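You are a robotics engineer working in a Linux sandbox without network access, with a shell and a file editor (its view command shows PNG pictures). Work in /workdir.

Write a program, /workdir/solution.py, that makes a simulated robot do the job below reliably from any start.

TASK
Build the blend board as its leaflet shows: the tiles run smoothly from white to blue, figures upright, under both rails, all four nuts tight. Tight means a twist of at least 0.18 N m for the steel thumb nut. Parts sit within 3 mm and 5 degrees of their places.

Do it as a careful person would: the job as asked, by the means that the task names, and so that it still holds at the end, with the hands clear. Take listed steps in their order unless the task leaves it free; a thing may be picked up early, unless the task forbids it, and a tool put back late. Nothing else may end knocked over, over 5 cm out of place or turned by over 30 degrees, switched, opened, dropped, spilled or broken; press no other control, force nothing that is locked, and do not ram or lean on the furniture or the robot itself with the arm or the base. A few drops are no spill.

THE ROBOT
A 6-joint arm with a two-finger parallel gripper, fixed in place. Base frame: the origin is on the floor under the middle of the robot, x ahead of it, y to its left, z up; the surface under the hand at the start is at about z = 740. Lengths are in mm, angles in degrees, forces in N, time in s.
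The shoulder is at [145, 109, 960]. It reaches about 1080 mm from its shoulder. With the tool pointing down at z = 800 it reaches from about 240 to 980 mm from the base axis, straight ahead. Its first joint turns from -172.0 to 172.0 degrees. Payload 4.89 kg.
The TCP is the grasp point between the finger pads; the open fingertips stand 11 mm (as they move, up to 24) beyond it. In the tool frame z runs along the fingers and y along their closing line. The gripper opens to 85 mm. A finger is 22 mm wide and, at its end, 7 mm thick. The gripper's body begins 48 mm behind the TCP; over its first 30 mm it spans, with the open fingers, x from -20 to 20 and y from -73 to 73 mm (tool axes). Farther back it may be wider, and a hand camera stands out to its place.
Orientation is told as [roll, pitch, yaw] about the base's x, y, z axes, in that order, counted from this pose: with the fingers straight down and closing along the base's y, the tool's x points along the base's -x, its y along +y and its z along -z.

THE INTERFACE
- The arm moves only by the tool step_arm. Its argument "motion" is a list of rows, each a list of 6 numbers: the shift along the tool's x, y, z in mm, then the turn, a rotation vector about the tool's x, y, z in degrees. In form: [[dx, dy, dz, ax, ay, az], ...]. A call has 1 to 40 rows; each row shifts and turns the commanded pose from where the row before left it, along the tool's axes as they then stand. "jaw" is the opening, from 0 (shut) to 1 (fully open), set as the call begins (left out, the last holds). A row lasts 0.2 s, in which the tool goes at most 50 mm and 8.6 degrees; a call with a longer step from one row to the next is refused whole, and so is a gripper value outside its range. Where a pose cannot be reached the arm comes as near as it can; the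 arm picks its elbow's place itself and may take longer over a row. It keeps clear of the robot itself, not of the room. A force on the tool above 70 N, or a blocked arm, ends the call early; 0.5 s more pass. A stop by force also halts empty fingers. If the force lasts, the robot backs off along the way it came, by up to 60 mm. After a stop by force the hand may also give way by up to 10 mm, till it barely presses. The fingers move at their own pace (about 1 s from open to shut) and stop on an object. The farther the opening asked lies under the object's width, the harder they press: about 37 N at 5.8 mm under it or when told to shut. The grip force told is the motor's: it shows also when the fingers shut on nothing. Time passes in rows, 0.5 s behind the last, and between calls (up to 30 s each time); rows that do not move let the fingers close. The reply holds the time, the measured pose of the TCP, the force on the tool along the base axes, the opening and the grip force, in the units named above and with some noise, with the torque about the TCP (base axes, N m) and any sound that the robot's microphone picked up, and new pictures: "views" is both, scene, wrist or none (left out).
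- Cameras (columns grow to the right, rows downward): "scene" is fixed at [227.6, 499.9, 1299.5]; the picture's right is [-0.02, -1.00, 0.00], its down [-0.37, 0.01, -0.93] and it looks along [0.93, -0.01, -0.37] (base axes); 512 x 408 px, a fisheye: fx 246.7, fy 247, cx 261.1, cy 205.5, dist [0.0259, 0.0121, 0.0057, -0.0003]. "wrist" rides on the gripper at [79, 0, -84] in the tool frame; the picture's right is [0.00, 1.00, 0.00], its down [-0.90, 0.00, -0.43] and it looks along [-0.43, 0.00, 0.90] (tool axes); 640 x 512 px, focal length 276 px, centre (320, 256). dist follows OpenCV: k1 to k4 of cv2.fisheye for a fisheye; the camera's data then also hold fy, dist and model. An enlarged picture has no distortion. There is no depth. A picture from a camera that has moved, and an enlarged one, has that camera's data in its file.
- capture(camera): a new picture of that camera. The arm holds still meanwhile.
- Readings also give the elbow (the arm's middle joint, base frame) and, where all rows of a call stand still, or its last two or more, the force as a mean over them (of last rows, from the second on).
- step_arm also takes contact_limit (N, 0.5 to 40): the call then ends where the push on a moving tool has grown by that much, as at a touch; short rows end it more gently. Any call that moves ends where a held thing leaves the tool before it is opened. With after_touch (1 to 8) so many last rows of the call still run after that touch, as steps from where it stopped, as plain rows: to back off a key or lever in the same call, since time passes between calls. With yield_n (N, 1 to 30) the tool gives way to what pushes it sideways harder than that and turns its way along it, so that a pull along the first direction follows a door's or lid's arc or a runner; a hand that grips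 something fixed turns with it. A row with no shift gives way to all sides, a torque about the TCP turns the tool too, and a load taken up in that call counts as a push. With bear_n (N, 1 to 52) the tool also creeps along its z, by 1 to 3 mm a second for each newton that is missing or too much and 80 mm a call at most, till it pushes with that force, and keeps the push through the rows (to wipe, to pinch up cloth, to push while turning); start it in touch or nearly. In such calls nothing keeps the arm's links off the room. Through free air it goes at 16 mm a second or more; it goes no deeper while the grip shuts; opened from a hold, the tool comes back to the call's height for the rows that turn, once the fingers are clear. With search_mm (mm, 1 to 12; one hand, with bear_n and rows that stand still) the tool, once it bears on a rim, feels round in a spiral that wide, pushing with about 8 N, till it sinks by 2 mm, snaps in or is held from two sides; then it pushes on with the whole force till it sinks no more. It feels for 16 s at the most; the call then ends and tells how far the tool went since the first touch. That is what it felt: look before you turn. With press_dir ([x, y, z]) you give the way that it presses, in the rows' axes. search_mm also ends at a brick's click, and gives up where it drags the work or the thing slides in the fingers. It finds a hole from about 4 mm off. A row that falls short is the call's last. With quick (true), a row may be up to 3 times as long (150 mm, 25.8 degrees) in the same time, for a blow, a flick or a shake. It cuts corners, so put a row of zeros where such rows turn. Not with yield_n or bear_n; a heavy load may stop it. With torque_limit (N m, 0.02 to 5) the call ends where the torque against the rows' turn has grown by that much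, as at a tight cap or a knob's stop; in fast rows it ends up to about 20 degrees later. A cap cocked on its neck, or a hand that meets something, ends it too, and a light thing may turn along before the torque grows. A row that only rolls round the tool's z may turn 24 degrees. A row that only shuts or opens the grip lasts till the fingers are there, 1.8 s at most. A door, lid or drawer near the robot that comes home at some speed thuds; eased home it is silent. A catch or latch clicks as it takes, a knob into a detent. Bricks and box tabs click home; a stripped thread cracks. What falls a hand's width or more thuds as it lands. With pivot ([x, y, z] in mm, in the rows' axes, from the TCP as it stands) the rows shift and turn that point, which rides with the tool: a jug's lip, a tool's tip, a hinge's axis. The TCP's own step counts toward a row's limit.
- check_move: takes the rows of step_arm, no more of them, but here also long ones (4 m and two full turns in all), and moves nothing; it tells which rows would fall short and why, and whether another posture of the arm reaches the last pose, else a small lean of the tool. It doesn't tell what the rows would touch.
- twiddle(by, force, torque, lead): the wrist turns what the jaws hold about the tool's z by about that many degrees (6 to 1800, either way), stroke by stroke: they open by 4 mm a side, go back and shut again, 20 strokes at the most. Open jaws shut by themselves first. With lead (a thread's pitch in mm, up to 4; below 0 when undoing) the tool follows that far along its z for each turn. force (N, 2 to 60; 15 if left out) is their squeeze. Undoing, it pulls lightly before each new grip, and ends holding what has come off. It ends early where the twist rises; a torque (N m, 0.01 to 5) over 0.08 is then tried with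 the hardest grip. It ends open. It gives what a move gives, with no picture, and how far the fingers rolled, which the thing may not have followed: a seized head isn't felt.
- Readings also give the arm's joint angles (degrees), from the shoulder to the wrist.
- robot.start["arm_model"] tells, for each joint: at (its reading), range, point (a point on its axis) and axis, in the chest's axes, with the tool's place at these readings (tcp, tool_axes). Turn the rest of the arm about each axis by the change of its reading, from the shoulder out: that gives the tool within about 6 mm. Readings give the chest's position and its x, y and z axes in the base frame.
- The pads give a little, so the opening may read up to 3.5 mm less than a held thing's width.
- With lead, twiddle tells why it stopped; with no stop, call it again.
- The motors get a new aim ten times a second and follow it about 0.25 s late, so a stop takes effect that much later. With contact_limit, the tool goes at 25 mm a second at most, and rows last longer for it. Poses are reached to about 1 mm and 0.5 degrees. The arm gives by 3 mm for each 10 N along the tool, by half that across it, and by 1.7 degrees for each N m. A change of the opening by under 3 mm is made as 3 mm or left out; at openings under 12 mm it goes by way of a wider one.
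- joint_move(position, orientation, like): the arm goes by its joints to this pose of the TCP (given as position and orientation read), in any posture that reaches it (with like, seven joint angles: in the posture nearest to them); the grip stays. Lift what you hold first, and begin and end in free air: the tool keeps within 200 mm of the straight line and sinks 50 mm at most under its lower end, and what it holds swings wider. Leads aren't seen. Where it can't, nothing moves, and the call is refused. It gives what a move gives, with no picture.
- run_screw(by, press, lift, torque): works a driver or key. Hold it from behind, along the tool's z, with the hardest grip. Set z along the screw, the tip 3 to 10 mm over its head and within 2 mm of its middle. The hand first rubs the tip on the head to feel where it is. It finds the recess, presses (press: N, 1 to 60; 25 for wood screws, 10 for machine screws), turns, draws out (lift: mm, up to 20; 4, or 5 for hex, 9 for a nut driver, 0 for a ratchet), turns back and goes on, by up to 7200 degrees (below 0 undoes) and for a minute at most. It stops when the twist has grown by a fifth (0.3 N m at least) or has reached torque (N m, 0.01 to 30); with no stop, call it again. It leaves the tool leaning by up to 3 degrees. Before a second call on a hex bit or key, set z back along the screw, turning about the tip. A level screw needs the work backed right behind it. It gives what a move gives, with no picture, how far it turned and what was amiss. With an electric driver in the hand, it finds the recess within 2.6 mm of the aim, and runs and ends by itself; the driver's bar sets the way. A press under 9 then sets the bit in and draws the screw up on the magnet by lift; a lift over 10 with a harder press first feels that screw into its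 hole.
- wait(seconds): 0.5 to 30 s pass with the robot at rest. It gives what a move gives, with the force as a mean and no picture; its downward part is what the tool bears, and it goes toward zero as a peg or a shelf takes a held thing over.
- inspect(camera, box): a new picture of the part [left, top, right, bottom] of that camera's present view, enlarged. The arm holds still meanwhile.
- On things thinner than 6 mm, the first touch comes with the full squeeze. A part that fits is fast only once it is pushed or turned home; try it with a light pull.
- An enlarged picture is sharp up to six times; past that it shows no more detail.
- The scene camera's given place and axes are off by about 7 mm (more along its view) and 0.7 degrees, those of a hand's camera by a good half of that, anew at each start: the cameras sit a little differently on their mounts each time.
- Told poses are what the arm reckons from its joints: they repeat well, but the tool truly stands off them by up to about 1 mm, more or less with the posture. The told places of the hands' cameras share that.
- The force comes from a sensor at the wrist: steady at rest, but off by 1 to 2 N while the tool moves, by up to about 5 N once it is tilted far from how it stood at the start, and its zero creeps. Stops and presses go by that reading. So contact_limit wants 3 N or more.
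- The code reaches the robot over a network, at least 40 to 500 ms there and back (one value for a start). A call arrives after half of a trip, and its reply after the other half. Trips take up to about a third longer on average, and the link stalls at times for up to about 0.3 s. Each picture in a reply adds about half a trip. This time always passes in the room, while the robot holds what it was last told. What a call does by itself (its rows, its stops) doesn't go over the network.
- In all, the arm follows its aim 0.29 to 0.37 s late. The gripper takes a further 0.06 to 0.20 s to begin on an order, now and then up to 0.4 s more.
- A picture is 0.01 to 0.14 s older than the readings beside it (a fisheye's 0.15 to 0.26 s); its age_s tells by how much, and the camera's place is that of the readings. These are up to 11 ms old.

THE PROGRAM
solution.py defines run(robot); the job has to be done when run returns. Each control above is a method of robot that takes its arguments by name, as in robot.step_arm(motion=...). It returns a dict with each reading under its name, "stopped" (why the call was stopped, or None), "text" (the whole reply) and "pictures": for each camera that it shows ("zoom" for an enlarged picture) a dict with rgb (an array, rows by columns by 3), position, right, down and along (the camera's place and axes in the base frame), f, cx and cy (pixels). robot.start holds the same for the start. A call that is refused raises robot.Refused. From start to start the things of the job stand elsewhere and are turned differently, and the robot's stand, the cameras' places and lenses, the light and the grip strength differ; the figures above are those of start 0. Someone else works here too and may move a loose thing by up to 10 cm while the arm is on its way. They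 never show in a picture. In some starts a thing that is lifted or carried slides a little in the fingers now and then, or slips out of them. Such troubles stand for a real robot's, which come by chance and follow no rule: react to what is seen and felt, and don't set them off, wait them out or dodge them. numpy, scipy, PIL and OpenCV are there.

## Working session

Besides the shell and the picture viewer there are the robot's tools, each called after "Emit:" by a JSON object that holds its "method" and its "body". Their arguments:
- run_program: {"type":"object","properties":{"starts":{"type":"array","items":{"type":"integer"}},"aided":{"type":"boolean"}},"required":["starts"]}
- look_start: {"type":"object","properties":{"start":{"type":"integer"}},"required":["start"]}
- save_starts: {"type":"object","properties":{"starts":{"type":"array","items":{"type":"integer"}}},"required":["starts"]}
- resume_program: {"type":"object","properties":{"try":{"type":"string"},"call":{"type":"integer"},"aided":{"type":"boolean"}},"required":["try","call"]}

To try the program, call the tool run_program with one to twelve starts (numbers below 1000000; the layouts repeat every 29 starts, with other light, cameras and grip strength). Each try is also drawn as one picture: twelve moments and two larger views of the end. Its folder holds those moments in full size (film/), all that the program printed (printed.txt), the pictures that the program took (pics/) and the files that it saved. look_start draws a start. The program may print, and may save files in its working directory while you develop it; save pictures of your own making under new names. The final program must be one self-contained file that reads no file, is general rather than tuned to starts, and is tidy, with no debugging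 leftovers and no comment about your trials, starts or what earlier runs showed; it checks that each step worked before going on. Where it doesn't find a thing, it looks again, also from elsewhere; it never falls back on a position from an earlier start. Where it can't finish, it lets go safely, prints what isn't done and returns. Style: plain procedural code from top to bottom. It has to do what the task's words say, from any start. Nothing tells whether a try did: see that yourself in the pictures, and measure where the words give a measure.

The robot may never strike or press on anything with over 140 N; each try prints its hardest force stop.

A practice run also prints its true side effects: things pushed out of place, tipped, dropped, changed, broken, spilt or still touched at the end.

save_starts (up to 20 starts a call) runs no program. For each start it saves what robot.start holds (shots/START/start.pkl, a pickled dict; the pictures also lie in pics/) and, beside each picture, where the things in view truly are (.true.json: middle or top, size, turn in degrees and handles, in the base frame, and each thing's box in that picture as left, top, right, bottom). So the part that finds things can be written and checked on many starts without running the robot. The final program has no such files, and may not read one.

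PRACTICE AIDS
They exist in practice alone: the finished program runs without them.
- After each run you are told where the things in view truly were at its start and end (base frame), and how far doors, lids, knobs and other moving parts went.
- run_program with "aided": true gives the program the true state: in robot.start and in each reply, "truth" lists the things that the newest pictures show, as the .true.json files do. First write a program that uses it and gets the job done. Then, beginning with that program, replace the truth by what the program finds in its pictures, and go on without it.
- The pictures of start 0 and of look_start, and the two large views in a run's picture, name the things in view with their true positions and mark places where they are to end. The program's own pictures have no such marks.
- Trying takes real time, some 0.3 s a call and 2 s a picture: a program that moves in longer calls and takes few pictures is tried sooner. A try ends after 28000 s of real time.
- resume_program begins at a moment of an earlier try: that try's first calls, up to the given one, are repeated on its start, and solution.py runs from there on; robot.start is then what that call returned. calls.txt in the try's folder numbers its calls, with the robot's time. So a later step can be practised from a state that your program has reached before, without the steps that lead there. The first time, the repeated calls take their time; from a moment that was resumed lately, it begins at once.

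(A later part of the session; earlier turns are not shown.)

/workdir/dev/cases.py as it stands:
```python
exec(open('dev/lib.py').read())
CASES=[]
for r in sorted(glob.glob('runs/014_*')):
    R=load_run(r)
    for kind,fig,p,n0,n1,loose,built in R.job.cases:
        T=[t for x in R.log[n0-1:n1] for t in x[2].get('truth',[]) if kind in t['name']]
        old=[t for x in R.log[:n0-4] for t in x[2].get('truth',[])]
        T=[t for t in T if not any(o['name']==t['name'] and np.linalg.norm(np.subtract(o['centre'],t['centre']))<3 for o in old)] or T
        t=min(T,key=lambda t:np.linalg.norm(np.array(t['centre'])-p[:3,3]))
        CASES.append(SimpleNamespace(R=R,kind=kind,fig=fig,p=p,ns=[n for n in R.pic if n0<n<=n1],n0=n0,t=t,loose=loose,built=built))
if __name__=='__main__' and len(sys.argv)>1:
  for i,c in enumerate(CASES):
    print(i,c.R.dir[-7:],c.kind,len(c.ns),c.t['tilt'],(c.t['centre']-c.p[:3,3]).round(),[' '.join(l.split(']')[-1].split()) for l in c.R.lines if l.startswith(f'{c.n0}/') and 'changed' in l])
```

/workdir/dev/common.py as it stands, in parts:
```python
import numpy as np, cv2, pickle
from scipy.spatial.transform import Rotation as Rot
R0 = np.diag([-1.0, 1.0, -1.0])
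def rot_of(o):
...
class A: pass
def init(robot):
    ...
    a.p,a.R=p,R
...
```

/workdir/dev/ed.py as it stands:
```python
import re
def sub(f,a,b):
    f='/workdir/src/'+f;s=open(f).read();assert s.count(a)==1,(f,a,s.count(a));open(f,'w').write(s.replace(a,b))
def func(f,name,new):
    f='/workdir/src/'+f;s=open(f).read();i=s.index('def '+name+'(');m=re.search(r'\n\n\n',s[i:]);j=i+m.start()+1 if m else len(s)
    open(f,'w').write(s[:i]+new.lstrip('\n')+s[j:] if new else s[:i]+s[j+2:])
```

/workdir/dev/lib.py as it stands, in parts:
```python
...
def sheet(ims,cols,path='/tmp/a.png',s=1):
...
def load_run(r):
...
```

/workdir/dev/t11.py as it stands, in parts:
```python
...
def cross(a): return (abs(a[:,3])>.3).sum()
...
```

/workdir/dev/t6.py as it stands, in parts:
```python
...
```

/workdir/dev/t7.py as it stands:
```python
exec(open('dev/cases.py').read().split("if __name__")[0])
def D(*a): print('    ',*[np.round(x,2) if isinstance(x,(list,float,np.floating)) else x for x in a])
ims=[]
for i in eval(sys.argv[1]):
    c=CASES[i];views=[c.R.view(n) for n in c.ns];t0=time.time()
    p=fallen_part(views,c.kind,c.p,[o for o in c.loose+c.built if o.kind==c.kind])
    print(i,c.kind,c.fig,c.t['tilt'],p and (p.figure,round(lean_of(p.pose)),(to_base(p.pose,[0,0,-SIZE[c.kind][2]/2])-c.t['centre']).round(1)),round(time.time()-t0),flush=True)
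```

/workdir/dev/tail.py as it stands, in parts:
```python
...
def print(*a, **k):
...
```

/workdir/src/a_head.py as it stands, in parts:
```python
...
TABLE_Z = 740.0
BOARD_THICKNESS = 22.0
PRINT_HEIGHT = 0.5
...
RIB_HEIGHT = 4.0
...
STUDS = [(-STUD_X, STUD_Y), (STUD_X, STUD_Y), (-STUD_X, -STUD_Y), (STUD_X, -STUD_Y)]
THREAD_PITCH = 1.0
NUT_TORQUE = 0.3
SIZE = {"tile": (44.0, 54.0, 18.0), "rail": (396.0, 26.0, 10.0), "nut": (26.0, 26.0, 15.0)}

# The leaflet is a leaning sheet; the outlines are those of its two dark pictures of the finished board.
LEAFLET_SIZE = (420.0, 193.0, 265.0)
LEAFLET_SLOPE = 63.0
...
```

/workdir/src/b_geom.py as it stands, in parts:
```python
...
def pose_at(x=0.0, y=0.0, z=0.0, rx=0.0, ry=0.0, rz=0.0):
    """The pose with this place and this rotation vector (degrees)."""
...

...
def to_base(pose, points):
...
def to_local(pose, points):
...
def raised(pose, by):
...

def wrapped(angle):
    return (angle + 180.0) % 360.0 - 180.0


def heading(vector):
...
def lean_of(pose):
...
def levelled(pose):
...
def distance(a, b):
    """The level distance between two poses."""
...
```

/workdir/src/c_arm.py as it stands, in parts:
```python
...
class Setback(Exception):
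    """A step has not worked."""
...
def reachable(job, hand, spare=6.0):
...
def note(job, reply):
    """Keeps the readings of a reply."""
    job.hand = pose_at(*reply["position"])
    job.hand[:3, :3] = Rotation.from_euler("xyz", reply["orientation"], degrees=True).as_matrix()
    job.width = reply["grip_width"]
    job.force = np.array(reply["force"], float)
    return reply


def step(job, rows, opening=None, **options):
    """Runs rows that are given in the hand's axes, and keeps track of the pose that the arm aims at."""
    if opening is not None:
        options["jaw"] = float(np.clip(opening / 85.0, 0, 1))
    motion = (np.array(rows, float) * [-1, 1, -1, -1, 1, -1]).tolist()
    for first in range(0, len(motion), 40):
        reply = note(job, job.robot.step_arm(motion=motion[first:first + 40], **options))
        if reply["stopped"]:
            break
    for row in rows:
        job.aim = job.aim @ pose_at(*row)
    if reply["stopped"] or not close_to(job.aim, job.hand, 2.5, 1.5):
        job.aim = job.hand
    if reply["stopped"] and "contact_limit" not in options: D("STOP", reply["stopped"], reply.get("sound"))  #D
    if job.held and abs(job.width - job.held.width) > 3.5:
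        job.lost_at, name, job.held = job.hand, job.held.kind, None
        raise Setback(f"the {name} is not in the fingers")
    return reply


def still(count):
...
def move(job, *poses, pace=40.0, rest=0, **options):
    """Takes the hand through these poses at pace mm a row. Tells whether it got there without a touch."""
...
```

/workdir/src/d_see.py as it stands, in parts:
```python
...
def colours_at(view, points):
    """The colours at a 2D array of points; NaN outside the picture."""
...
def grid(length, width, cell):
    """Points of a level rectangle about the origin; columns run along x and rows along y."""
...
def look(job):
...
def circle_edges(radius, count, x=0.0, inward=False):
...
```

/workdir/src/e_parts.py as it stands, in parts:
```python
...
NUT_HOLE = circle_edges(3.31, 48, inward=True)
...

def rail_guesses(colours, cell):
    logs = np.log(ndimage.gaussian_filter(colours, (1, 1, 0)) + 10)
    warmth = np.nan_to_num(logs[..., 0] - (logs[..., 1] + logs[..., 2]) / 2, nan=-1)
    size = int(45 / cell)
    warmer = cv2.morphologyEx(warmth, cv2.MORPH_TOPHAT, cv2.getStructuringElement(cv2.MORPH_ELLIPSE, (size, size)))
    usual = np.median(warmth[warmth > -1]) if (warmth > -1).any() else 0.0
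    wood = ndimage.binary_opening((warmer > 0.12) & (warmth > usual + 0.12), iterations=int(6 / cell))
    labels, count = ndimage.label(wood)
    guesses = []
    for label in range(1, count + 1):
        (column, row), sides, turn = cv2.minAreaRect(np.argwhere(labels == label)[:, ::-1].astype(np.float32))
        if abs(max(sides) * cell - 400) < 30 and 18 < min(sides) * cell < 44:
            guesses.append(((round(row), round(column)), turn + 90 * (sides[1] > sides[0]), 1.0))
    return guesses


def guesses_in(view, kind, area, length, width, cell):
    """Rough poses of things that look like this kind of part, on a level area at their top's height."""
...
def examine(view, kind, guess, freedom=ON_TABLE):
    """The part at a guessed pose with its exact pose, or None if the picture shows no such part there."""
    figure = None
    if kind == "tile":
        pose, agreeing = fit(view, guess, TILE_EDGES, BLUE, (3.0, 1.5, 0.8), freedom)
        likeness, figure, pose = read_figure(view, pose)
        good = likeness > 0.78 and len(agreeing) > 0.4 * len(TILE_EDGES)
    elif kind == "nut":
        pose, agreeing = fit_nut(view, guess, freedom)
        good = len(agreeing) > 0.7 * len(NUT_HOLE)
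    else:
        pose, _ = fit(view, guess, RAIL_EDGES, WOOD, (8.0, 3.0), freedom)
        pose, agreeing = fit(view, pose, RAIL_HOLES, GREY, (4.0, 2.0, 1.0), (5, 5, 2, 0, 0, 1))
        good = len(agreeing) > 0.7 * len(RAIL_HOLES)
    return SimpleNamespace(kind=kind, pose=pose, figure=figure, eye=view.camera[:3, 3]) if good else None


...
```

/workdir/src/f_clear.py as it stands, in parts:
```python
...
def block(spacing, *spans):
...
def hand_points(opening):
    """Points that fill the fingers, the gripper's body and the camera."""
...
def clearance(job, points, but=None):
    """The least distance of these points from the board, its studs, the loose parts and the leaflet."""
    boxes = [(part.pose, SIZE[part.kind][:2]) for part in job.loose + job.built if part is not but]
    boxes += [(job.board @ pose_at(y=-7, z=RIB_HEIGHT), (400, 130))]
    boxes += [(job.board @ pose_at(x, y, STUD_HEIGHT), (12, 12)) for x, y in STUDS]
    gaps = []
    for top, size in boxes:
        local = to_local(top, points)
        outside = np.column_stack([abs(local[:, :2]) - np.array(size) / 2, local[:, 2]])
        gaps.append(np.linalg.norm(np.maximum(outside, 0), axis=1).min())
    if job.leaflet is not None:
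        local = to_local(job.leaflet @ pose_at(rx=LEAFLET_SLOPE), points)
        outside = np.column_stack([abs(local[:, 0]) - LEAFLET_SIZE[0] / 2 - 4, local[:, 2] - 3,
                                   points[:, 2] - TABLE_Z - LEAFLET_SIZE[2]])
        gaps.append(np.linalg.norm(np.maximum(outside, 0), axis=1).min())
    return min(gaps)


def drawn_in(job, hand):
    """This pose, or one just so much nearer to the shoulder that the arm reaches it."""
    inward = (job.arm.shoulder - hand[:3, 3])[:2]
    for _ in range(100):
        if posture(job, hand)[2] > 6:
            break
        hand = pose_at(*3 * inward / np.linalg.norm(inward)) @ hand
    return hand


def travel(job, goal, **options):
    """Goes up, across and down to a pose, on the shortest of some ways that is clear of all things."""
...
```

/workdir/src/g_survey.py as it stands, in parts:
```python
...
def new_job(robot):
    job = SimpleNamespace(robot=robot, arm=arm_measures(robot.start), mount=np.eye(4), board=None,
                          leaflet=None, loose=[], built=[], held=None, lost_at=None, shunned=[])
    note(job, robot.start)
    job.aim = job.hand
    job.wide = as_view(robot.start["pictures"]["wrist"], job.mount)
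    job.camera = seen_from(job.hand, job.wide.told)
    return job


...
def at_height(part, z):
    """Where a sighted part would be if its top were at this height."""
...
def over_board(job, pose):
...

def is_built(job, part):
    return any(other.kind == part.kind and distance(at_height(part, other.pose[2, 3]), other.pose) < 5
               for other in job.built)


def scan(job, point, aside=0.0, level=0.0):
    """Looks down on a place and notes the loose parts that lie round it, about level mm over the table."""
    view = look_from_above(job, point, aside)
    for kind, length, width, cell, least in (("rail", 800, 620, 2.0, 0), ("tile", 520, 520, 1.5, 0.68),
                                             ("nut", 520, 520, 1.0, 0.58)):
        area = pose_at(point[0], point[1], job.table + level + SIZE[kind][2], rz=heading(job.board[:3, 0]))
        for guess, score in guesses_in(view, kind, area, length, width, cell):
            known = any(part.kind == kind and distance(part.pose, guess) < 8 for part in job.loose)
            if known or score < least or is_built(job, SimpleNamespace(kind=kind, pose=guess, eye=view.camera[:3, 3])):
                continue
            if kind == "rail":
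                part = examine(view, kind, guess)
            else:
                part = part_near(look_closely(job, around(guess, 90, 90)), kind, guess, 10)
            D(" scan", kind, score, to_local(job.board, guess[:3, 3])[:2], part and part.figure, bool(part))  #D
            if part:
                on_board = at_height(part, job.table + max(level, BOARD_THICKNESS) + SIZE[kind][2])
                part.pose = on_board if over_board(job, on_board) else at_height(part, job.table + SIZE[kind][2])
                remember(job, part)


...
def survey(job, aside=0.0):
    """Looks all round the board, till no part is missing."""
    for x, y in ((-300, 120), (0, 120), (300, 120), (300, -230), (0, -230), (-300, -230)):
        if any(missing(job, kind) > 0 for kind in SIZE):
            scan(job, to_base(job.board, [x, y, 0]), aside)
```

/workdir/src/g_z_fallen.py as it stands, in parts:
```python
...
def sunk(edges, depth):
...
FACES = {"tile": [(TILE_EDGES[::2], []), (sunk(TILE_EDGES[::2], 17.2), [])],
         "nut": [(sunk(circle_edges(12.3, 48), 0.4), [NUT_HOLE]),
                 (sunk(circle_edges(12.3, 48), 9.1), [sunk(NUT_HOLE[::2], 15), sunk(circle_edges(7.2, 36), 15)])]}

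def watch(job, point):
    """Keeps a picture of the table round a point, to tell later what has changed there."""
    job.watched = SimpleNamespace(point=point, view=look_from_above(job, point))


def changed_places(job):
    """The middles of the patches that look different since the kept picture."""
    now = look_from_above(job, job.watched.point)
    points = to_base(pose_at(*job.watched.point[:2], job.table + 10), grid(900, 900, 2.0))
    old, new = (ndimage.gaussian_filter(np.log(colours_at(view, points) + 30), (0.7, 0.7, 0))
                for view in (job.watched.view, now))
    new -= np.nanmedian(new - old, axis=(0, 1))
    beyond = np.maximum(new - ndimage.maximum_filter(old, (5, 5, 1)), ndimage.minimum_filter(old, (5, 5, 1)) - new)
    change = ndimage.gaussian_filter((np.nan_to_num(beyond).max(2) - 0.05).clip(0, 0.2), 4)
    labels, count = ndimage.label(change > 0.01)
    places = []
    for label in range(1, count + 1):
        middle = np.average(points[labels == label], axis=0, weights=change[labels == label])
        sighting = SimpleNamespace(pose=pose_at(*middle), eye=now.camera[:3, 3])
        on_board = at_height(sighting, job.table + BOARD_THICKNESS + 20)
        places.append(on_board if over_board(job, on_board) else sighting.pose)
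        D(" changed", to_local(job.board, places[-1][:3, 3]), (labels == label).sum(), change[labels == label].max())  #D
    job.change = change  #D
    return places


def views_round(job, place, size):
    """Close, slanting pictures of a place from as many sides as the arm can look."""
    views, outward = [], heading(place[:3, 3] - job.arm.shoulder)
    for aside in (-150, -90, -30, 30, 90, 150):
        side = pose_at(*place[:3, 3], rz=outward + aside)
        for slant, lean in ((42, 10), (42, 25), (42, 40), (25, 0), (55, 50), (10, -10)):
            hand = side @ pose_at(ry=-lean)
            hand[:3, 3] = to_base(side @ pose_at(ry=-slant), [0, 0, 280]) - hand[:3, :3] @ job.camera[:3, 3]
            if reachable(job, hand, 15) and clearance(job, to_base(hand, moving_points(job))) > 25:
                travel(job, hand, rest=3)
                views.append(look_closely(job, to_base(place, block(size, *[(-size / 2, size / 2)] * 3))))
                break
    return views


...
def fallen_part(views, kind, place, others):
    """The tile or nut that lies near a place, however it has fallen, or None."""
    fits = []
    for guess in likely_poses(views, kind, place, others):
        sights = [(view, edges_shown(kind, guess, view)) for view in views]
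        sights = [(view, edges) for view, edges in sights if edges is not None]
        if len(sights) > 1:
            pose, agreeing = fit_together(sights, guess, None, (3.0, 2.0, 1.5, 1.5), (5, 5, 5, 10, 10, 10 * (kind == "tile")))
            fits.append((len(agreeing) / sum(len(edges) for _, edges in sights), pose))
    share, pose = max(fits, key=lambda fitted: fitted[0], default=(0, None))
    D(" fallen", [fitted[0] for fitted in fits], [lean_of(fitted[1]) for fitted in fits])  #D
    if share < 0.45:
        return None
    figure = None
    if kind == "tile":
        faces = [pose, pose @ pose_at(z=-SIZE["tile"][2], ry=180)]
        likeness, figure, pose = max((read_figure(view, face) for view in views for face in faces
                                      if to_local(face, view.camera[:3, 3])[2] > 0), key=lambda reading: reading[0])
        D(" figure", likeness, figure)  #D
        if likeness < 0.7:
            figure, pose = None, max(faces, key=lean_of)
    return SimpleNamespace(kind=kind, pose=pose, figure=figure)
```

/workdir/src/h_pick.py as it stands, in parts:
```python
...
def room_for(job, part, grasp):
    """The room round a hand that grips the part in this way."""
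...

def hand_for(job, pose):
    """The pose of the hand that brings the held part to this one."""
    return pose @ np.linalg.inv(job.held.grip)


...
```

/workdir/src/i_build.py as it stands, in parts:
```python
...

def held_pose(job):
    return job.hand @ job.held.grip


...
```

```bash
cd /workdir && cat > /tmp/c.py <<'E'
exec(open('dev/lib.py').read())
A={}
for r in sorted(glob.glob('runs/01[1234]_*')):
    try: R=load_run(r)
    except Exception as e: continue
    B=R.job.board
    for x in R.log:
        for t in x[2].get('truth',[]):
            if not any(w in t['name'] for w in('tile','nut','rail','board','leaf')):
                A.setdefault(t['name'],{})[r]=(*to_local(B,t['centre'])[:2],max(t['size'][:2]),t['foot_top_z'][1]-740)
for k,v in A.items():
    v=np.array(list(v.values()));print(k,len(v),v.min(0).round(),v.max(0).round())
for r in sorted(glob.glob('runs/01[123]_*')):
    try: R=load_run(r)
    except Exception as e: continue
    for l in R.lines:
        if 'not in the fingers' in l:
            n=int(l.split('/')[0]);print(r,l[:50],[(x[2].get('grip_width'),x[2].get('grip_force'),x[2].get('stopped')) for x in R.log[n-2:n]])
E
python3 /tmp/c.py; python3 dev/t6.py 2>&1 | tail -24 | cut -c1-230
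```

```text
small retarder jar 25 [382. -38.  48.  62.] [448.  79.  48.  62.]
white pot lid 24 [ 383. -114.   43.   12.] [451.   3.  43.  12.]
small mist bottle 25 [381.  38.  36.  74.] [448. 154.  36.  74.]
blue pot lid 25 [ 385. -189.   43.   12.] [454. -73.  43.  12.]
teal paint pot 25 [ 457. -196.   38.   44.] [526. -65.  38.  44.]
purple paint pot 7 [ 484. -120.   38.   44.] [497. -19.  38.  44.]
small jar lid 7 [478.  94.  49.  13.] [520. 150.  49.  13.]
purple pot lid 2 [484.  37.  43.  12.] [497.  45.  43.  12.]
blue paint pot 3 [ 555. -115.   38.   44.] [ 569. -102.   38.   44.]
rinse cup 1 [557. 120.  56.  66.] [557. 120.  56.  66.]
white paint pot 1 [566. -50.  38.  44.] [566. -50.  38.  44.]
runs/011_start5 57/96 PRINT the back rail: the rail is not in the  [(26.4, 43.8, None), (18.3, 0.7, 'stopped in row 15: the held thing left the tool; the commanded pose is now the measured one')]
runs/012_start6 58/120 PRINT the 5% tile: the tile is not in the f [(53.9, 26.8, None), (46.7, 0.1, 'stopped in row 31: the held thing left the tool; the commanded pose is now the measured one')]
runs/012_start6 73/154 PRINT the 5% tile: the tile is not in the f [(None, None, None), (46.1, 0.1, 'stopped in row 10: the held thing left the tool; the commanded pose is now the measured one')]
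runs/012_start6 157/336 PRINT the 50% tile: the tile is not in the [(53.9, 30.9, None), (46.1, 0.1, 'stopped in row 29: the held thing left the tool; the commanded pose is now the measured one')]
runs/012_start6 282/598 PRINT the back rail: the rail is not in th [(26.1, 34.6, None), (17.7, 0.0, 'stopped in row 5: the held thing left the tool; the commanded pose is now the measured one')]
runs/013_start12 192/359 PRINT the 95% tile the tile is not in the  [(53.9, 21.2, None), (46.0, 0.0, 'stopped in row 11: the held thing left the tool; the commanded pose is now the measured one')]
runs/013_start12 212/395 PRINT the back rail the rail is not in the [(None, None, None), (33.2, 0.0, None)]
runs/013_start12 231/430 PRINT the front rail the rail is not in th [(None, None, None), (33.2, 0.1, None)]
runs/013_start12 270/528 PRINT nut 2 the nut is not in the fingers [(None, None, None), (32.8, 0.1, None)]
runs/013_start13 147/329 PRINT the 50% tile the tile is not in the  [(None, None, None), (60.8, 0.1, None)]
runs/013_start13 246/554 PRINT the front rail the rail is not in th [(None, None, None), (33.1, 0.0, None)]
runs/013_start13 283/662 PRINT nut 2 the nut is not in the fingers [(None, None, None), (33.5, 0.1, None)]
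runs/013_start13 335/815 PRINT nut 4 the nut is not in the fingers [(None, None, None), (32.4, 0.0, None)]
runs/013_start15 60/126 PRINT the 5% tile the tile is not in the fi [(None, None, None), (50.8, 0.0, None)]
runs/013_start15 80/167 PRINT the 20% tile the tile is not in the f [(None, None, None), (61.2, 0.0, None)]
runs/013_start15 123/260 PRINT the 50% tile the tile is not in the  [(None, None, None), (61.2, 0.0, None)]
runs/013_start15 143/303 PRINT the 65% tile the tile is not in the  [(None, None, None), (61.2, 0.1, None)]
runs/013_start15 289/672 PRINT nut 2 the nut is not in the fingers [(None, None, None), (32.4, 0.0, None)]
runs/013_start15 320/734 PRINT nut 4 the nut is not in the fingers [(None, None, None), (33.6, 0.0, None)]
runs/013_start16 86/153 PRINT the 20% tile the tile is not in the f [(None, None, None), (60.7, 0.0, None)]
runs/013_start16 228/427 PRINT the back rail the rail is not in the [(None, None, None), (33.2, 0.0, None)]
runs/013_start16 267/506 PRINT nut 1 the nut is not in the fingers [(None, None, None), (32.8, 0.1, None)]
runs/013_start16 324/662 PRINT nut 4 the nut is not in the fingers [(None, None, None), (33.2, 0.0, None)]
runs/013_start17 74/149 PRINT the 20% tile the tile is not in the f [(None, None, None), (60.7, 0.0, None)]
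runs/013_start17 119/249 PRINT the 50% tile the tile is not in the  [(None, None, None), (60.7, 0.1, None)]
runs/013_start17 139/289 PRINT the 65% tile the tile is not in the  [(None, None, None), (60.7, 0.1, None)]
runs/013_start17 159/336 PRINT the 80% tile the tile is not in the  [(None, None, None), (60.7, 0.0, None)]
runs/013_start17 203/434 PRINT the back rail the rail is not in the [(None, None, None), (33.3, 0.0, None)]
runs/013_start17 223/476 PRINT the front rail the rail is not in th [(None, None, None), (33.3, 0.0, None)]
runs/013_start18 110/211 PRINT the 35% tile the tile is not in the  [(None, None, None), (60.8, 0.0, None)]
runs/013_start18 248/502 PRINT the back rail the rail is not in the [(None, None, None), (32.8, 0.1, None)]
runs/013_start18 268/539 PRINT the front rail the rail is not in th [(None, None, None), (33.3, 0.2, None)]
runs/013_start18 288/576 PRINT nut 1 the nut is not in the fingers [(None, None, None), (33.3, 0.1, None)]
16 tile [ 0.1 -0.2  0.8 -0.  -0.1 -0.1] [(189, 1602, 0.18), (5, 1850, 0.2)]
17 tile [-2.9  0.7 -0.9  0.2 -0.3  0.3] [(10, 2441, 0.19), (338, 64, 0.01), (403, 1632, 0.19)]
18 tile [-0.   0.6 -0.6  0.1 -0.  -0.2] [(5, 2036, 0.2), (374, 58, 0.02), (441, 1586, 0.19)]
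19 nut [-1.2  0.8  1.1  0.   0.1 -0.3] [(17, 335, 0.07), (359, 513, 0.12)]
20 nut [ 2.8  0.4  0.6 -0.   0.6 -0.1] [(427, 534, 0.15), (574, 30, 0.01), (491, 30, 0.02), (3, 812, 0.18), (462, 34, 0.02), (472, 131, 0.05)]
21 nut [ 0.9 -0.1  0.4  0.1  0.3 -0.1] [(148, 8, 0.01), (2, 610, 0.15)]
22 nut [-0.3 -0.5 -0.6 -0.   0.1  0. ] [(4, 683, 0.18), (452, 521, 0.14)]
23 tile [ 1.5 -0.8 -0.3  0.1 -0.2 -0.1] [(2, 1779, 0.2), (332, 1609, 0.2)]
24 tile [-0.3 -0.9  0.3 -0.1  0.1 -0.3] [(730, 39, 0.02), (715, 6, 0.01), (276, 1534, 0.19), (2, 1552, 0.2), (491, 162, 0.02), (575, 3, 0.01)]
25 tile [-2.1  1.4 -0.9 -0.6  0.3  0.4] [(3, 1961, 0.17), (223, 1595, 0.19), (392, 277, 0.06), (483, 388, 0.05)]
26 tile [-1.5 -0.7 -0.5 -0.3  0.2  0.2] [(4, 2052, 0.2), (528, 1595, 0.2)]
27 nut [ 0.6 -2.5 -1.1  0.   0.2 -0.3] [(2, 836, 0.15), (290, 488, 0.12)]
28 nut [ 2.1 -0.3  1.  -0.1  0.2  0.1] [(384, 36207, 0.2), (4, 644, 0.17), (359, 835, 0.08), (426, 608, 0.07)]
29 nut [ 0.8 -1.2 -0.3  0.3 -0.2  0.1] [(394, 525, 0.14), (2, 640, 0.15), (542, 41, 0.02)]
30 nut [-0.6 -0.9 -0.2 -0.1 -0.2  0.1] [(4, 628, 0.17), (279, 320, 0.03)]
31 tile [ 0.4  1.1 -0.9  0.1 -0.3 -0.1] [(10, 1509, 0.11), (236, 1518, 0.2), (421, 7, 0.01)]
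32 tile [ 0.  -0.3 -0.   0.  -0.  -0.4] [(442, 102, 0.02), (146, 1503, 0.19), (5, 1876, 0.18), (501, 75, 0.02), (542, 68, 0.03), (523, 39, 0.02), (484, 14, 0.01)]
33 tile [-0.5  1.7  0.7  0.   0.1  0.6] [(4, 1705, 0.2), (230, 1764, 0.18), (480, 160, 0.02), (527, 1838, 0.09), (562, 540, 0.07), (692, 63, 0.03)]
34 tile [-0.1  0.  -0.2 -0.2 -0.3 -0.1] [(3, 1844, 0.2), (404, 1592, 0.2), (438, 45, 0.01)]
35 nut [ 0.8  0.9 -0.  -0.  -0.  -0.2] [(409, 557, 0.15), (15, 197, 0.04)]
36 nut [ 0.1 -0.5  0.2  0.4  0.   0.2] [(287, 144, 0.02), (3, 668, 0.17)]
37 nut [-0.3  0.2 -0.4 -0.  -0.1 -0.2] [(2, 643, 0.15), (542, 18, 0.01)]
38 nut [-0.2 -1.1  0.4 -0.5 -0.3  0.2] [(3, 760, 0.18), (100, 164, 0.03), (456, 165, 0.03)]
```

```bash
cd /workdir && cut -c1-400 runs/015_start9/log.txt | head -40; tail -30 solution.py; for t in 8 9 10 11; do echo "== t$t"; head -c 500 dev/t$t.py; done; grep -l best_grasp dev/*.py
```

```text
import numpy as np
def run(robot):
    def show(r):
        p=np.array(r['position']);t=min([t for t in r['truth'] if 'nut' in t['name']],key=lambda t:np.linalg.norm(t['centre']-p))
        return f"{r['orientation'][2]:.0f}/{t['yaw']:.0f}/{r['wrist_torque'][2]}"
    r=robot.step_arm(motion=[[0]*6]*6,jaw=0.15,views='wrist');o=[show(r)]
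    for d,n in ((-4,12),(4,20),(-4,10)):
        for k in range(n):
            o.append(show(robot.step_arm(motion=[[0,0,0,0,0,d]]+[[0]*6],views='wrist')))
        print(' '.join(o));o=[]
    print(robot.twiddle(by=360,lead=1,torque=0.3)['text'][:900])
== t8
exec(open('dev/cases.py').read().split("if __name__")[0])
def D(*a): pass
S=[]
for i in (4,5,12,13,19,20,21,28,35,36,37,38):
    c=CASES[i];views=[c.R.view(n) for n in c.ns]
    p=fallen_part(views,c.kind,c.p,[]).pose
    if c.t['tilt']==0: p=levelled(p)
    for v in views:
        e=to_local(p,v.camera[:3,3]);e/=np.linalg.norm(e)
        if abs(e[2])>.25: S.append((v,p,e))
def scan(name,sel,near,Rs,Zs):
    print(name,Zs)
    for r in Rs:
        row=[]
        for z in Zs:
            a=t=0
  == t9
exec(open('dev/lib.py').read())
import pickle
for s in (0,1,14):
    r=f'runs/006_start{s}'
    d=pickle.load(open(f'{r}/data.pkl','rb'))
    L=[t for t in d['T'] if 'leaflet' in t['name']][0]
    foot=pose_at(*L['centre'][:2],740,rz=L['yaw'])@pose_at(y=-96.5)
    fs=sorted(glob.glob(f'{r}/pics/*wrist.png'))
    for f in fs[1:2]+fs[-5:]:
        t=time.time();l,p=match_leaflet(V(f,d['mount']),d['board']);print(s,f[-13:],round(float(l),2),parts_of(seen_from(foot,p))[[0,1,5]],round(time.time()-t,1== t10
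exec(open('dev/lib.py').read())
def cross(a): return (abs(a[:,3])>.3).sum()
rng=np.random.default_rng(0)
for s in (0,2,19,14):
    R=load_run(f'010_start{s}')
    m,b0,_=solve_mount([R.view(n) for n in sorted(R.pic)[1:12]],R.job.board);b0=levelled(b0)
    ns=[int(l.split('/')[0]) for l in R.lines if '  board' in l]
    out=[]
    for n in ns:
        v=R.view(n)
        p,a=fit_board(v,b0,.5)
        g=b0@pose_at(*rng.uniform(-8,8,2),rz=rng.uniform(-1.5,1.5))
        p2,a2=fit_board(v,match_lett== t11
exec(open('dev/lib.py').read())
def cross(a): return (abs(a[:,3])>.3).sum()
R=load_run(f'010_start14')
m,b0,_=solve_mount([R.view(n) for n in sorted(R.pic)[1:12]],R.job.board);b0=levelled(b0)
ns=[int(l.split('/')[0]) for l in R.lines if '  board' in l];ims=[]
for n in ns:
    v=R.view(n);p,a=fit_board(v,b0,.5)
    l,g=match_lettering(v,b0,12,np.arange(-2,2.1,.5),1.0);p2,a2=fit_board(v,g,.5)
    print(n,cross(a),round(l,2),parts_of(seen_from(b0,g))[[0,1,5]],parts_of(seen_from(b0,p2))[[0,1,2,5]],ccut: runs/015_start9/log.txt: No such file or directory
```

```bash
cd /workdir && cat runs/015_start9/printed.txt | cut -c1-900; cat dev/lay.py | head -30
```

```text
-82/175/0.04 -79/175/-0.15 -75/179/-0.06 -71/-177/-0.06 -67/-173/-0.03 -62/-169/-0.01 -58/-165/-0.02 -54/-161/-0.01 -50/-157/0.0 -47/-153/0.0 -42/-149/0.01 -38/-145/0.0 -34/-141/0.0
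-38/-145/0.01 -42/-149/0.05 -46/-153/0.01 -50/-157/0.04 -54/-161/0.06 -58/-165/0.08 -62/-168/0.08 -66/-173/0.07 -70/-176/0.11 -74/-179/0.16 -78/178/0.16 -82/176/0.22 -86/173/0.29 -90/172/0.22 -94/172/0.21 -98/172/0.18 -102/172/0.13 -106/172/0.09 -110/172/0.09 -114/172/0.19
-111/172/-0.17 -107/176/-0.17 -103/179/-0.1 -99/-176/-0.06 -95/-172/-0.03 -91/-168/-0.03 -86/-164/-0.01 -83/-160/-0.02 -78/-156/0.01 -74/-152/0.0
t: 1652.9
position: [774.7, -206.8, 818.8]
orientation: [0.0, 0.3, -56.9]
force: [0.4, -0.1, 0.3]
mean force: [0.21, 0.09, 0.32]
wrist_torque: [0.01, 0.04, 0.02]
grip_width: 38.8
grip_force: 0.0
joint angles: [-26.6, 44.4, 0.0, 76.8, 120.9, 89.8, 30.3]
elbow: [329.1, -126.8, 1264.1]
chest position: [-0.1, -0.1, 960.1]
chest axes: [[1.0, 0.0, 0.0], [0.0, 1.0, 0.0], [0.0, 0.0, 1.0]]
fingers rolled: 29.0
strokes: 2
stopped: the twist at the wrist rose to the torque asked for
import json,pickle,numpy as np,sys
sys.path.insert(0,'/workdir/dev')
from common import *
for s in list(range(31))+[40]:
    d=pickle.load(open(f'shots/{s}/start.pkl','rb'))
    T={}
    for c in ['scene','wrist']:
        for t in json.load(open(f'shots/{s}/pics/000_{c}.true.json'))['things']:
            T[(t['name'],tuple(t['centre']))]=t
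    T=list(T.values())
    b=[t for t in T if t['name']=='blend board']
    if not b: print(s,'no board');continue
    b=b[0]; a=np.radians(b['yaw']); M=np.array([[np.cos(a),np.sin(a)],[-np.sin(a),np.cos(a)]])
    def rad(n): return sorted([int(np.hypot(t['centre'][0]-60,t['centre'][1])) for t in T if t['name']==n])
    P=np.array([M@(np.array(t['centre'][:2])-b['centre'][:2]) for t in T if t['name'] in('canvas tile','steel thumb nut')])
    w=d['pictures']['wrist'];R=rot_of(d['orientation'])
    print(s,[int(x) for x in b['centre'][:2]],int(b['yaw']),'tiles',len(rad('canvas tile')),rad('canvas tile')[-2:],'nuts',len(rad('steel thumb nut')),rad('steel thumb nut')[-2:],'rails',rad('clamp rail'),P.min(0).round(),P.max(0).round(), (R.T@(w['position']-d['position'])).round(1) if s<5 else '')
```

```bash
cd /workdir && cp -r src /tmp/src_v3 && cat > /tmp/e.py <<'E'
import sys; sys.path.insert(0,'dev')
from ed import *
sub('a_head.py','NUT_TORQUE = 0.3\n','TWIST_WANTED, TWIST_ENOUGH = 0.25, 0.2\n')
sub('a_head.py','''
# The leaflet is a leaning''','''
# Paint pots and jars stand beyond the board's blue end.
POTS_X, POTS_HEIGHT = 350.0, 75.0

# The leaflet is a leaning''')
sub('b_geom.py','''def wrapped(''','''def backed(hand, by):
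    """The hand's pose moved as steeply up as it can go without a shift along the closing line."""
    way = np.array([0, 0, 1]) - hand[2, 1] * hand[:3, 1]
    return pose_at(*by * way / np.linalg.norm(way)) @ hand


def wrapped(''')
func('c_arm.py','posture','''
def wrist_joint(job, hand):
    """Where the arm's first wrist joint is for a pose of the hand, with x along the arm's heading."""
    arm = job.arm
    wrist = to_base(hand, [0, 0, arm.hand])
    radius = max(np.linalg.norm((wrist - arm.shoulder)[:2]), abs(arm.offset))
    joint = pose_at(rz=heading(wrist - arm.shoulder) - np.degrees(np.arcsin(arm.offset / radius)))
    outward = np.cross(joint[:3, 1], hand[:3, 2])
    joint[:3, 3] = wrist - arm.wrist * outward / np.linalg.norm(outward) - arm.offset * joint[:3, 1]
    return joint


def posture(job, hand):
    """For a pose of the hand: the arm's heading, the last joint's angle and the reach to spare."""
    joint = wrist_joint(job, hand)
    roll = heading([joint[:3, 1] @ hand[:3, 1], -joint[:3, 1] @ hand[:3, 0]])
    return heading(joint[:3, 0]), roll, job.arm.span - np.linalg.norm(joint[:3, 3] - job.arm.shoulder)
''')
sub('c_arm.py','''    if job.held and abs(job.width - job.held.width) > 3.5:
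        job.lost_at, name, job.held = job.hand, job.held.kind, None
        raise Setback(f"the {name} is not in the fingers")
''','''    if job.held and (reply["grip_force"] < 3 or abs(job.width - job.held.width) > 6):
        job.lost = SimpleNamespace(kind=job.held.kind, figure=job.held.figure, pose=held_pose(job), fell=True)
        job.held = None
        raise Setback(f"the {job.lost.kind} is not in the fingers")
''')
sub('c_arm.py','''    job.force = np.array(reply["force"], float)
    return reply
''','''    job.force = np.array(reply["force"], float)  #D
    return reply


def held_pose(job):
    return job.hand @ job.held.grip


def hand_for(job, pose):
    """The pose of the hand that brings the held part to this one."""
    return pose @ np.linalg.inv(job.held.grip)
''')
func('i_build.py','held_pose','')
func('h_pick.py','hand_for','')
sub('e_parts.py','''    return SimpleNamespace(kind=kind, pose=pose, figure=figure, eye=view.camera[:3, 3]) if good else None''',
'''    part = SimpleNamespace(kind=kind, pose=pose, figure=figure, fallen=False, eye=view.camera[:3, 3])
    return part if good else None''')
func('f_clear.py','moving_points','''
def part_points(kind):
    length, width, height = SIZE[kind]
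    return block(11, (-length / 2, length / 2), (-width / 2, width / 2), (-height, 0))


def moving_points(job):
    """The hand with what it holds."""
    if not job.held:
        return hand_points(85.0)
    return np.vstack([hand_points(job.width), to_base(job.held.grip, part_points(job.held.kind))])
''')
sub('f_clear.py','''    boxes += [(job.board @ pose_at(y=-7, z=RIB_HEIGHT), (400, 130))]
''','''    boxes += [(job.board @ pose_at(y=-7), (400, 130)), (raised(job.board, RIB_HEIGHT - PRINT_HEIGHT), (336, 64))]
''')
sub('f_clear.py','''def drawn_in(''','''def room_for(job, hand, opening, but=None):
    """The room round the hand and the arm's wrist in a low pose; 0 if they come too near the table."""
    points = hand_points(opening)
    wrist = to_base(wrist_joint(job, hand), block(25, (-35, 35), (-50, job.arm.offset + 50), (-55, -40)))
    bulky = np.vstack([to_base(hand, points[points[:, 2] > 60]), wrist])
    near_pots = to_local(job.board, bulky)[:, 0] > POTS_X
    points = to_base(hand, points)
    if (points[:, 2] < job.table).any() or (bulky[:, 2] < job.table + np.where(near_pots, POTS_HEIGHT + 5, 12)).any():
        return 0.0
    return min(clearance(job, points, but), clearance(job, bulky, but) - 3)


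def drawn_in(''')
sub('g_survey.py','held=None, lost_at=None, shunned=[])','held=None, lost=None, missed=[], shunned=[])')
func('g_survey.py','vantage','''
def vantage(job, point, aside, height):
    """A pose from which the camera, at this height over the table, sees a point clear of the fingers."""
    outward = heading(point - job.arm.shoulder) + aside
    for lean in (10, 0, 18, 26, 34, -10, 42):
        hand = pose_at(rz=outward) @ pose_at(ry=-lean)
        eye = to_base(pose_at(point[0], point[1], TABLE_Z, rz=outward),
                      [-height * np.tan(np.radians(lean + 8)), 0, height])
        hand[:3, 3] = eye - to_base(hand, job.camera[:3, 3])
        if reachable(job, hand, spare=20):
            return hand
    return None
''')
func('g_survey.py','look_from_above','''
def look_from_above(job, point, aside=0.0, height=400.0):
    hand = vantage(job, point, aside, height)
    if hand is not None and job.board is None:
        move(job, hand, rest=2)
    elif hand is not None:
        travel(job, hand, rest=2)
    if not job.held and job.width < 83:
        step(job, still(3), opening=85)
    return look(job)
''')
func('g_survey.py','is_built','''
def is_known(job, sighting):
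    """Tells whether a sighting is of a known part, or of a stud's collar, which looks like a nut."""
    poses = [part.pose for part in job.built + job.loose if part.kind == sighting.kind]
    if sighting.kind == "nut":
        poses += [job.board @ pose_at(x, y, z) for x, y in STUDS for z in range(0, 43, 7)]
    return any(distance(at_height(sighting, pose[2, 3]), pose) < 7 for pose in poses)
''')
sub('g_survey.py','''            known = any(part.kind == kind and distance(part.pose, guess) < 8 for part in job.loose)
            if known or score < least or is_built(job, SimpleNamespace(kind=kind, pose=guess, eye=view.camera[:3, 3])):
''','''            if score < least or is_known(job, SimpleNamespace(kind=kind, pose=guess, eye=view.camera[:3, 3])):
''')
sub('g_survey.py','''def scan(job, point, aside=0.0, level=0.0):
    """Looks down on a place and notes the loose parts that lie round it, about level mm over the table."""''','''def scan(job, point, aside=0.0):
    """Looks down on a place and notes the loose parts that lie flat round it."""''')
sub('g_survey.py','job.table + level + SIZE[kind][2]','job.table + SIZE[kind][2]')
sub('g_survey.py','job.table + max(level, BOARD_THICKNESS) + SIZE','job.table + BOARD_THICKNESS + SIZE')
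func('g_survey.py','missing','''
def missing(job, kind, figure=None):
    """Tells whether fewer parts of this kind, or with this figure, are known than are needed."""
    needed, known = (sum(item.kind == kind and figure in (None, item.figure) for item in items)
                     for items in (PLACES, job.loose + job.built))
    return known < needed
''')
sub('g_survey.py','missing(job, kind) > 0 for','missing(job, kind) for')
sub('g_z_fallen.py','''         "nut": [(sunk(circle_edges(12.3, 48), 0.4), [NUT_HOLE]),
                 (sunk(circle_edges(12.3, 48), 9.1), [sunk(NUT_HOLE[::2], 15), sunk(circle_edges(7.2, 36), 15)])]}''',
'''         "nut": [(circle_edges(12.0, 48), [NUT_HOLE]),
                 (sunk(circle_edges(12.7, 48), 9.2), [sunk(NUT_HOLE[::2], 15), sunk(circle_edges(7.4, 36), 15)])]}''')
func('g_z_fallen.py','watch','''
def watch(job, start, end):
    """Keeps a picture of the table along a way, to tell later what has changed there."""
    point = (start[:3, 3] + end[:3, 3]) / 2
    point -= 50 * pose_at(rz=heading(point - job.arm.shoulder))[:3, 0]
    job.watched = SimpleNamespace(point=point, view=look_from_above(job, point, height=520))


def lying_at(job, sighting):
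    """About where the middle of a sighted thing is, if it lies on the board or else on the table."""
    on_board = at_height(sighting, job.table + BOARD_THICKNESS + 20)
    return on_board if over_board(job, on_board) else at_height(sighting, job.table + 12)
''')
func('g_z_fallen.py','changed_places','''
def changed_places(job, near):
    """The middles of the patches that look different since the kept picture, strong and near ones first."""
    now = look_from_above(job, job.watched.point, height=520)
    points = to_base(pose_at(*job.watched.point[:2], job.table + 10), grid(1000, 1000, 2.0))
    old, new = (ndimage.gaussian_filter(np.log(colours_at(view, points) + 30), (0.7, 0.7, 0))
                for view in (job.watched.view, now))
    new -= np.nanmedian(new - old, axis=(0, 1))
    beyond = np.maximum(new - ndimage.maximum_filter(old, (5, 5, 1)), ndimage.minimum_filter(old, (5, 5, 1)) - new)
    change = ndimage.gaussian_filter((np.nan_to_num(beyond).max(2) - 0.05).clip(0, 0.2), 4)
    labels, count = ndimage.label(change > 0.01)
    places = []
    for patch in (labels == label for label in range(1, count + 1)):
        middle = np.average(points[patch], axis=0, weights=change[patch])
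        place = lying_at(job, SimpleNamespace(pose=pose_at(*middle), eye=now.camera[:3, 3]))
        places.append((distance(place, near) - 2000 * min(change[patch].max(), 0.12), place))
    D(" changed", [[c, *to_local(job.board, p[:3, 3])[:2]] for c, p in sorted(places, key=lambda item: item[0])[:4]])  #D
    return [place for _, place in sorted(places, key=lambda item: item[0])]
''')
sub('g_z_fallen.py','''            fits.append((len(agreeing) / sum(len(edges) for _, edges in sights), pose))
    share, pose = max(fits, key=lambda fitted: fitted[0], default=(0, None))
    D(" fallen", [fitted[0] for fitted in fits], [lean_of(fitted[1]) for fitted in fits])  #D
    if share < 0.45:
''','''            fits.append((len(agreeing) / (sum(len(edges) for _, edges in sights) + 100), pose))
    share, pose = max(fits, key=lambda fitted: fitted[0], default=(0, None))
    D(" fallen", len(views), [fitted[0] for fitted in fits], [int(lean_of(fitted[1])) for fitted in fits])  #D
    if share < 0.35:
''')
sub('g_z_fallen.py','''    return SimpleNamespace(kind=kind, pose=pose, figure=figure)
''','''    return SimpleNamespace(kind=kind, pose=levelled(pose) if lean_of(pose) < 4 else pose, figure=figure, fallen=True)
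''')
E
python3 /tmp/e.py && (python3 dev/t7.py "[4,5,12,13,19,20,21,22,27]" > /tmp/o1 & python3 dev/t7.py "[28,29,30,35,36,37,38,6,7]" > /tmp/o2; wait; cat /tmp/o1 /tmp/o2); grep -h "rail" runs/013*/log.txt | cut -c1-110 | head -70
```

```text
      fallen 6 [0.73 0.73 0.72 0.72 0.73 0.72 0.73 0.72] [0 0 0 0 0 0 0 0]
4 nut None 0 (None, 0, array([-0.5,  0.3,  1.2])) 2
      fallen 6 [0.72 0.71 0.72 0.7  0.71 0.71 0.71 0.71] [0 0 0 0 0 0 0 0]
5 nut None 0 (None, 0, array([ 0. , -0.3,  1.2])) 2
      fallen 6 [0.72 0.72 0.72 0.72 0.72 0.72 0.72 0.72] [0 0 0 0 0 0 0 0]
12 nut None 0 (None, 0, array([-0.9,  0.2,  0.9])) 2
      fallen 6 [0.2  0.17 0.17 0.63 0.6  0.56 0.24 0.21] [ 76 102 112  90  90  90  82  73]
13 nut None 90 (None, 91, array([-0.6, -0.5,  0.3])) 2
      fallen 6 [0.72 0.72 0.72 0.73 0.72 0.72 0.72 0.72] [0 0 0 0 0 0 0 0]
19 nut None 0 (None, 0, array([ 0.1, -1.4,  1.2])) 3
      fallen 6 [0.72 0.73 0.71 0.72 0.73 0.72 0.72 0.39] [  0   0   0   0   0   0   0 179]
20 nut None 0 (None, 0, array([ 0.2, -0.8,  1. ])) 2
      fallen 6 [0.48 0.48 0.25 0.48 0.47 0.12 0.19 0.23] [ 90  90  90  90  90 107  75  69]
21 nut None 90 (None, 90, array([-0.2, -0.8,  0.6])) 2
      fallen 6 [0.19 0.16 0.16 0.08 0.13 0.1  0.14 0.14] [ 52  77  54  87  49 106  36 136]
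22 nut None 180 None 3
      fallen 6 [0.14 0.13 0.08 0.13 0.1  0.1  0.12 0.08] [102  77 112 101  76  73  93  38]
27 nut None 0 None 3
      fallen 6 [0.61 0.6  0.6  0.6  0.6  0.6  0.6  0.33] [  0   0   0   0   0   0   0 178]
28 nut None 0 (None, 0, array([-1. , -0.1,  0.2])) 3
      fallen 6 [0.12 0.11 0.1  0.1  0.13 0.12 0.11 0.12] [100 102 114  76  89  62 109 125]
29 nut None 141 None 3
      fallen 6 [0.11 0.1  0.08 0.15 0.11 0.12 0.11 0.15] [105 106  75 102 168 140  74 157]
30 nut None 180 None 3
      fallen 6 [0.69 0.69 0.69 0.68 0.69 0.69 0.69 0.67] [0 0 0 0 0 0 0 0]
35 nut None 0 (None, 0, array([-0.3, -0.8,  0.5])) 2
      fallen 6 [0.6  0.56 0.51 0.53 0.31 0.59 0.34 0.51] [46 45 46 46 32 46 35 46]
36 nut None 46 (None, 46, array([-0.5, -0.3,  0.3])) 3
      fallen 6 [0.58 0.58 0.37 0.57 0.6  0.35 0.32 0.37] [151 151  45 151 151  48  52  37]
37 nut None 151 (None, 151, array([-1.1, -0.5, -0.2])) 3
      fallen 6 [0.7  0.69 0.69 0.69 0.69 0.69 0.69 0.69] [0 0 0 0 0 0 0 0]
38 nut None 0 (None, 0, array([-0.4, -0.6,  0.6])) 2
      fallen 6 [0.19 0.19 0.12 0.15 0.14 0.22 0.17 0.14] [ 50 115  90  55 116  40  58 115]
6 nut None 0 None 2
      fallen 6 [0.25 0.27 0.31 0.39 0.33 0.24 0.31 0.25] [19  5 21  6 20  7 20 27]
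      figure 0.9 35
7 tile 50 175 (35, 6, array([-1.3, 86.3, -6. ])) 12
32/60  scan rail 1.00 [-10.0 112] None True
45/75  scan rail 1.00 [4.00 -122] None True
202/373 take rail None [-9.51 114] lean 2.00 w 26.0 gap 20.6 posture [-12.8 76 9.21]
211/392 INJECT rail
212/395 PRINT the back rail the rail is not in the fingers
222/410 take rail None [3.82 -119] lean 0.00 w 26.0 gap 15.8 posture [-16.9 72 235]
230/427 INJECT rail
231/430 PRINT the front rail the rail is not in the fingers
33/73  scan rail 1.00 [26.0 124] None True
42/88  scan rail 1.00 [16.0 -154] None True
216/480 take rail None [27.6 126] lean 4.00 w 26.0 gap 21.3 posture [-15.9 77 12.6]
234/524  rail [0 0] 1.41 [-0.02 -0.16 -0.04] 4.40 [0.40 0.20 1.20]
236/529 take rail None [15.3 -152] lean 0.00 w 26.0 gap 39.7 posture [-23.4 66 269]
245/549 INJECT rail
246/554 PRINT the front rail the rail is not in the fingers
32/74  scan rail 1.00 [-32.0 110] None True
44/92  scan rail 1.00 [-6.00 -116] None True
215/468 take rail None [-32.8 112] lean 2.00 w 26.0 gap 19.5 posture [-16.9 70 9.15]
232/514  rail [0 0] 1.27 [-0.14 -0.07 -0.05] 0.68 [0.50 0.40 0.70]
234/519 take rail None [-6.13 -114] lean 0.00 w 26.0 gap 11.7 posture [-23.9 66 221]
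256/568  rail [0 0] 1.95 [-0.18 0.21 -0.11] 1.21 [0.90 0.50 0.20]
34/61  scan rail 1.00 [12.0 118] None True
46/75  scan rail 1.00 [-6.00 -106] None True
216/397 take rail None [10.7 119] lean 0.00 w 26.0 gap 25.9 posture [-10.4 81 12.3]
227/423 INJECT rail
228/427 PRINT the back rail the rail is not in the fingers
238/442 take rail None [-5.66 -105] lean 2.00 w 26.0 gap 6.97 posture [-12.5 78 249]
255/478  rail [0 0] 1.27 [-0.13 -0.10 0.07] 0.50 [-0.50 0.40 2.20]
33/70  scan rail 1.00 [0.00 112] None True
46/89  scan rail 1.00 [28.0 -118] None True
193/406 take rail None [-0.56 112] lean 0.00 w 26.0 gap 21.5 posture [-21.7 69 196]
202/431 INJECT rail
203/434 PRINT the back rail the rail is not in the fingers
213/451 take rail None [28.6 -115] lean 0.00 w 26.0 gap 12.8 posture [-33.1 57 417]
222/472 INJECT rail
223/476 PRINT the front rail the rail is not in the fingers
32/64  scan rail 1.00 [12.0 140] None True
42/79  scan rail 1.00 [10.0 -122] None True
238/478 take rail None [11.1 141] lean 0.00 w 26.0 gap 29.6 posture [-7.85 77 25.3]
247/498 INJECT rail
248/502 PRINT the back rail the rail is not in the fingers
258/517 take rail None [10.4 -120] lean 0.00 w 26.0 gap 16.9 posture [-8.60 81 287]
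267/536 INJECT rail
268/539 PRINT the front rail the rail is not in the fingers
```

```bash
cd /workdir && cat > /tmp/e.py <<'E'
import sys; sys.path.insert(0,'dev')
from ed import *
sub('g_survey.py','pose[2, 3]), pose) < 7 for','pose[2, 3]), pose) < 12 for')
sub('e_parts.py','iterations=int(6 / cell))','iterations=int(4 / cell))')
sub('e_parts.py','''< 30 and 18 < min(sides) * cell < 44:
            guesses.append(((round(row), round(column)), turn + 90 * (sides[1] > sides[0]), 1.0))''','''< 45 and 9 < min(sides) * cell < 44:
            guesses.append(((round(row), round(column)), turn + 90 * (sides[1] > sides[0]), max(sides) * cell))''')
sub('e_parts.py','''def rail_guesses(colours, cell):
''','''def rail_guesses(colours, cell):
    """Strips of wood, each with its length for a score."""
''')
E
python3 /tmp/e.py; cat > dev/t12.py <<'E'
exec(open('dev/lib.py').read())
ims=[]
for r in sorted(glob.glob('runs/01[123]_*')):
    R=load_run(r);j=R.job
    for l in R.lines:
        if 'rail is not in the fingers' in l:
            n=int(l.split('/')[0]);caps=[k for k in sorted(R.pic) if k>n and R.log[k-1][0]=='capture'][:3];h=R.hand(n)
            caps=[k for k in caps if R.hand(k)[2,3]>1000]
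            T=[t for k in caps for t in R.log[k-1][2].get('truth',[]) if 'rail' in t['name']]
            t=min(T,key=lambda t:np.linalg.norm(t['centre']-h[:3,3]));o=[]
            for k in caps:
                v=R.view(k);area=pose_at(*h[:2,3],j.table+25,rz=heading(j.board[:3,0]))
                G=guesses_in(v,'rail',area,800,620,2.0)
                o.append([(*(at_height(SimpleNamespace(pose=g,eye=v.camera[:3,3]),t['centre'][2])[:2,3]-t['centre'][:2]).round().astype(int).tolist(),int(L)) for g,L in G if distance(g,h)<70])
            print(r[5:],t['tilt'],t['centre'][2],int(wrapped(2*(t['yaw']-heading(j.board[:3,0])))/2),(t['centre']-h[:3,3])[:2].round(),o)
            ims.append(colours_at(R.view(caps[0]),to_base(area,grid(520,200,1.5)))[::-1])
sheet(ims,3)
E
python3 dev/t12.py
```

```text
Traceback (most recent call last):
  File "/workdir/dev/t12.py", line 10, in <module>
    t=min(T,key=lambda t:np.linalg.norm(t['centre']-h[:3,3]));o=[]
ValueError: min() iterable argument is empty
```

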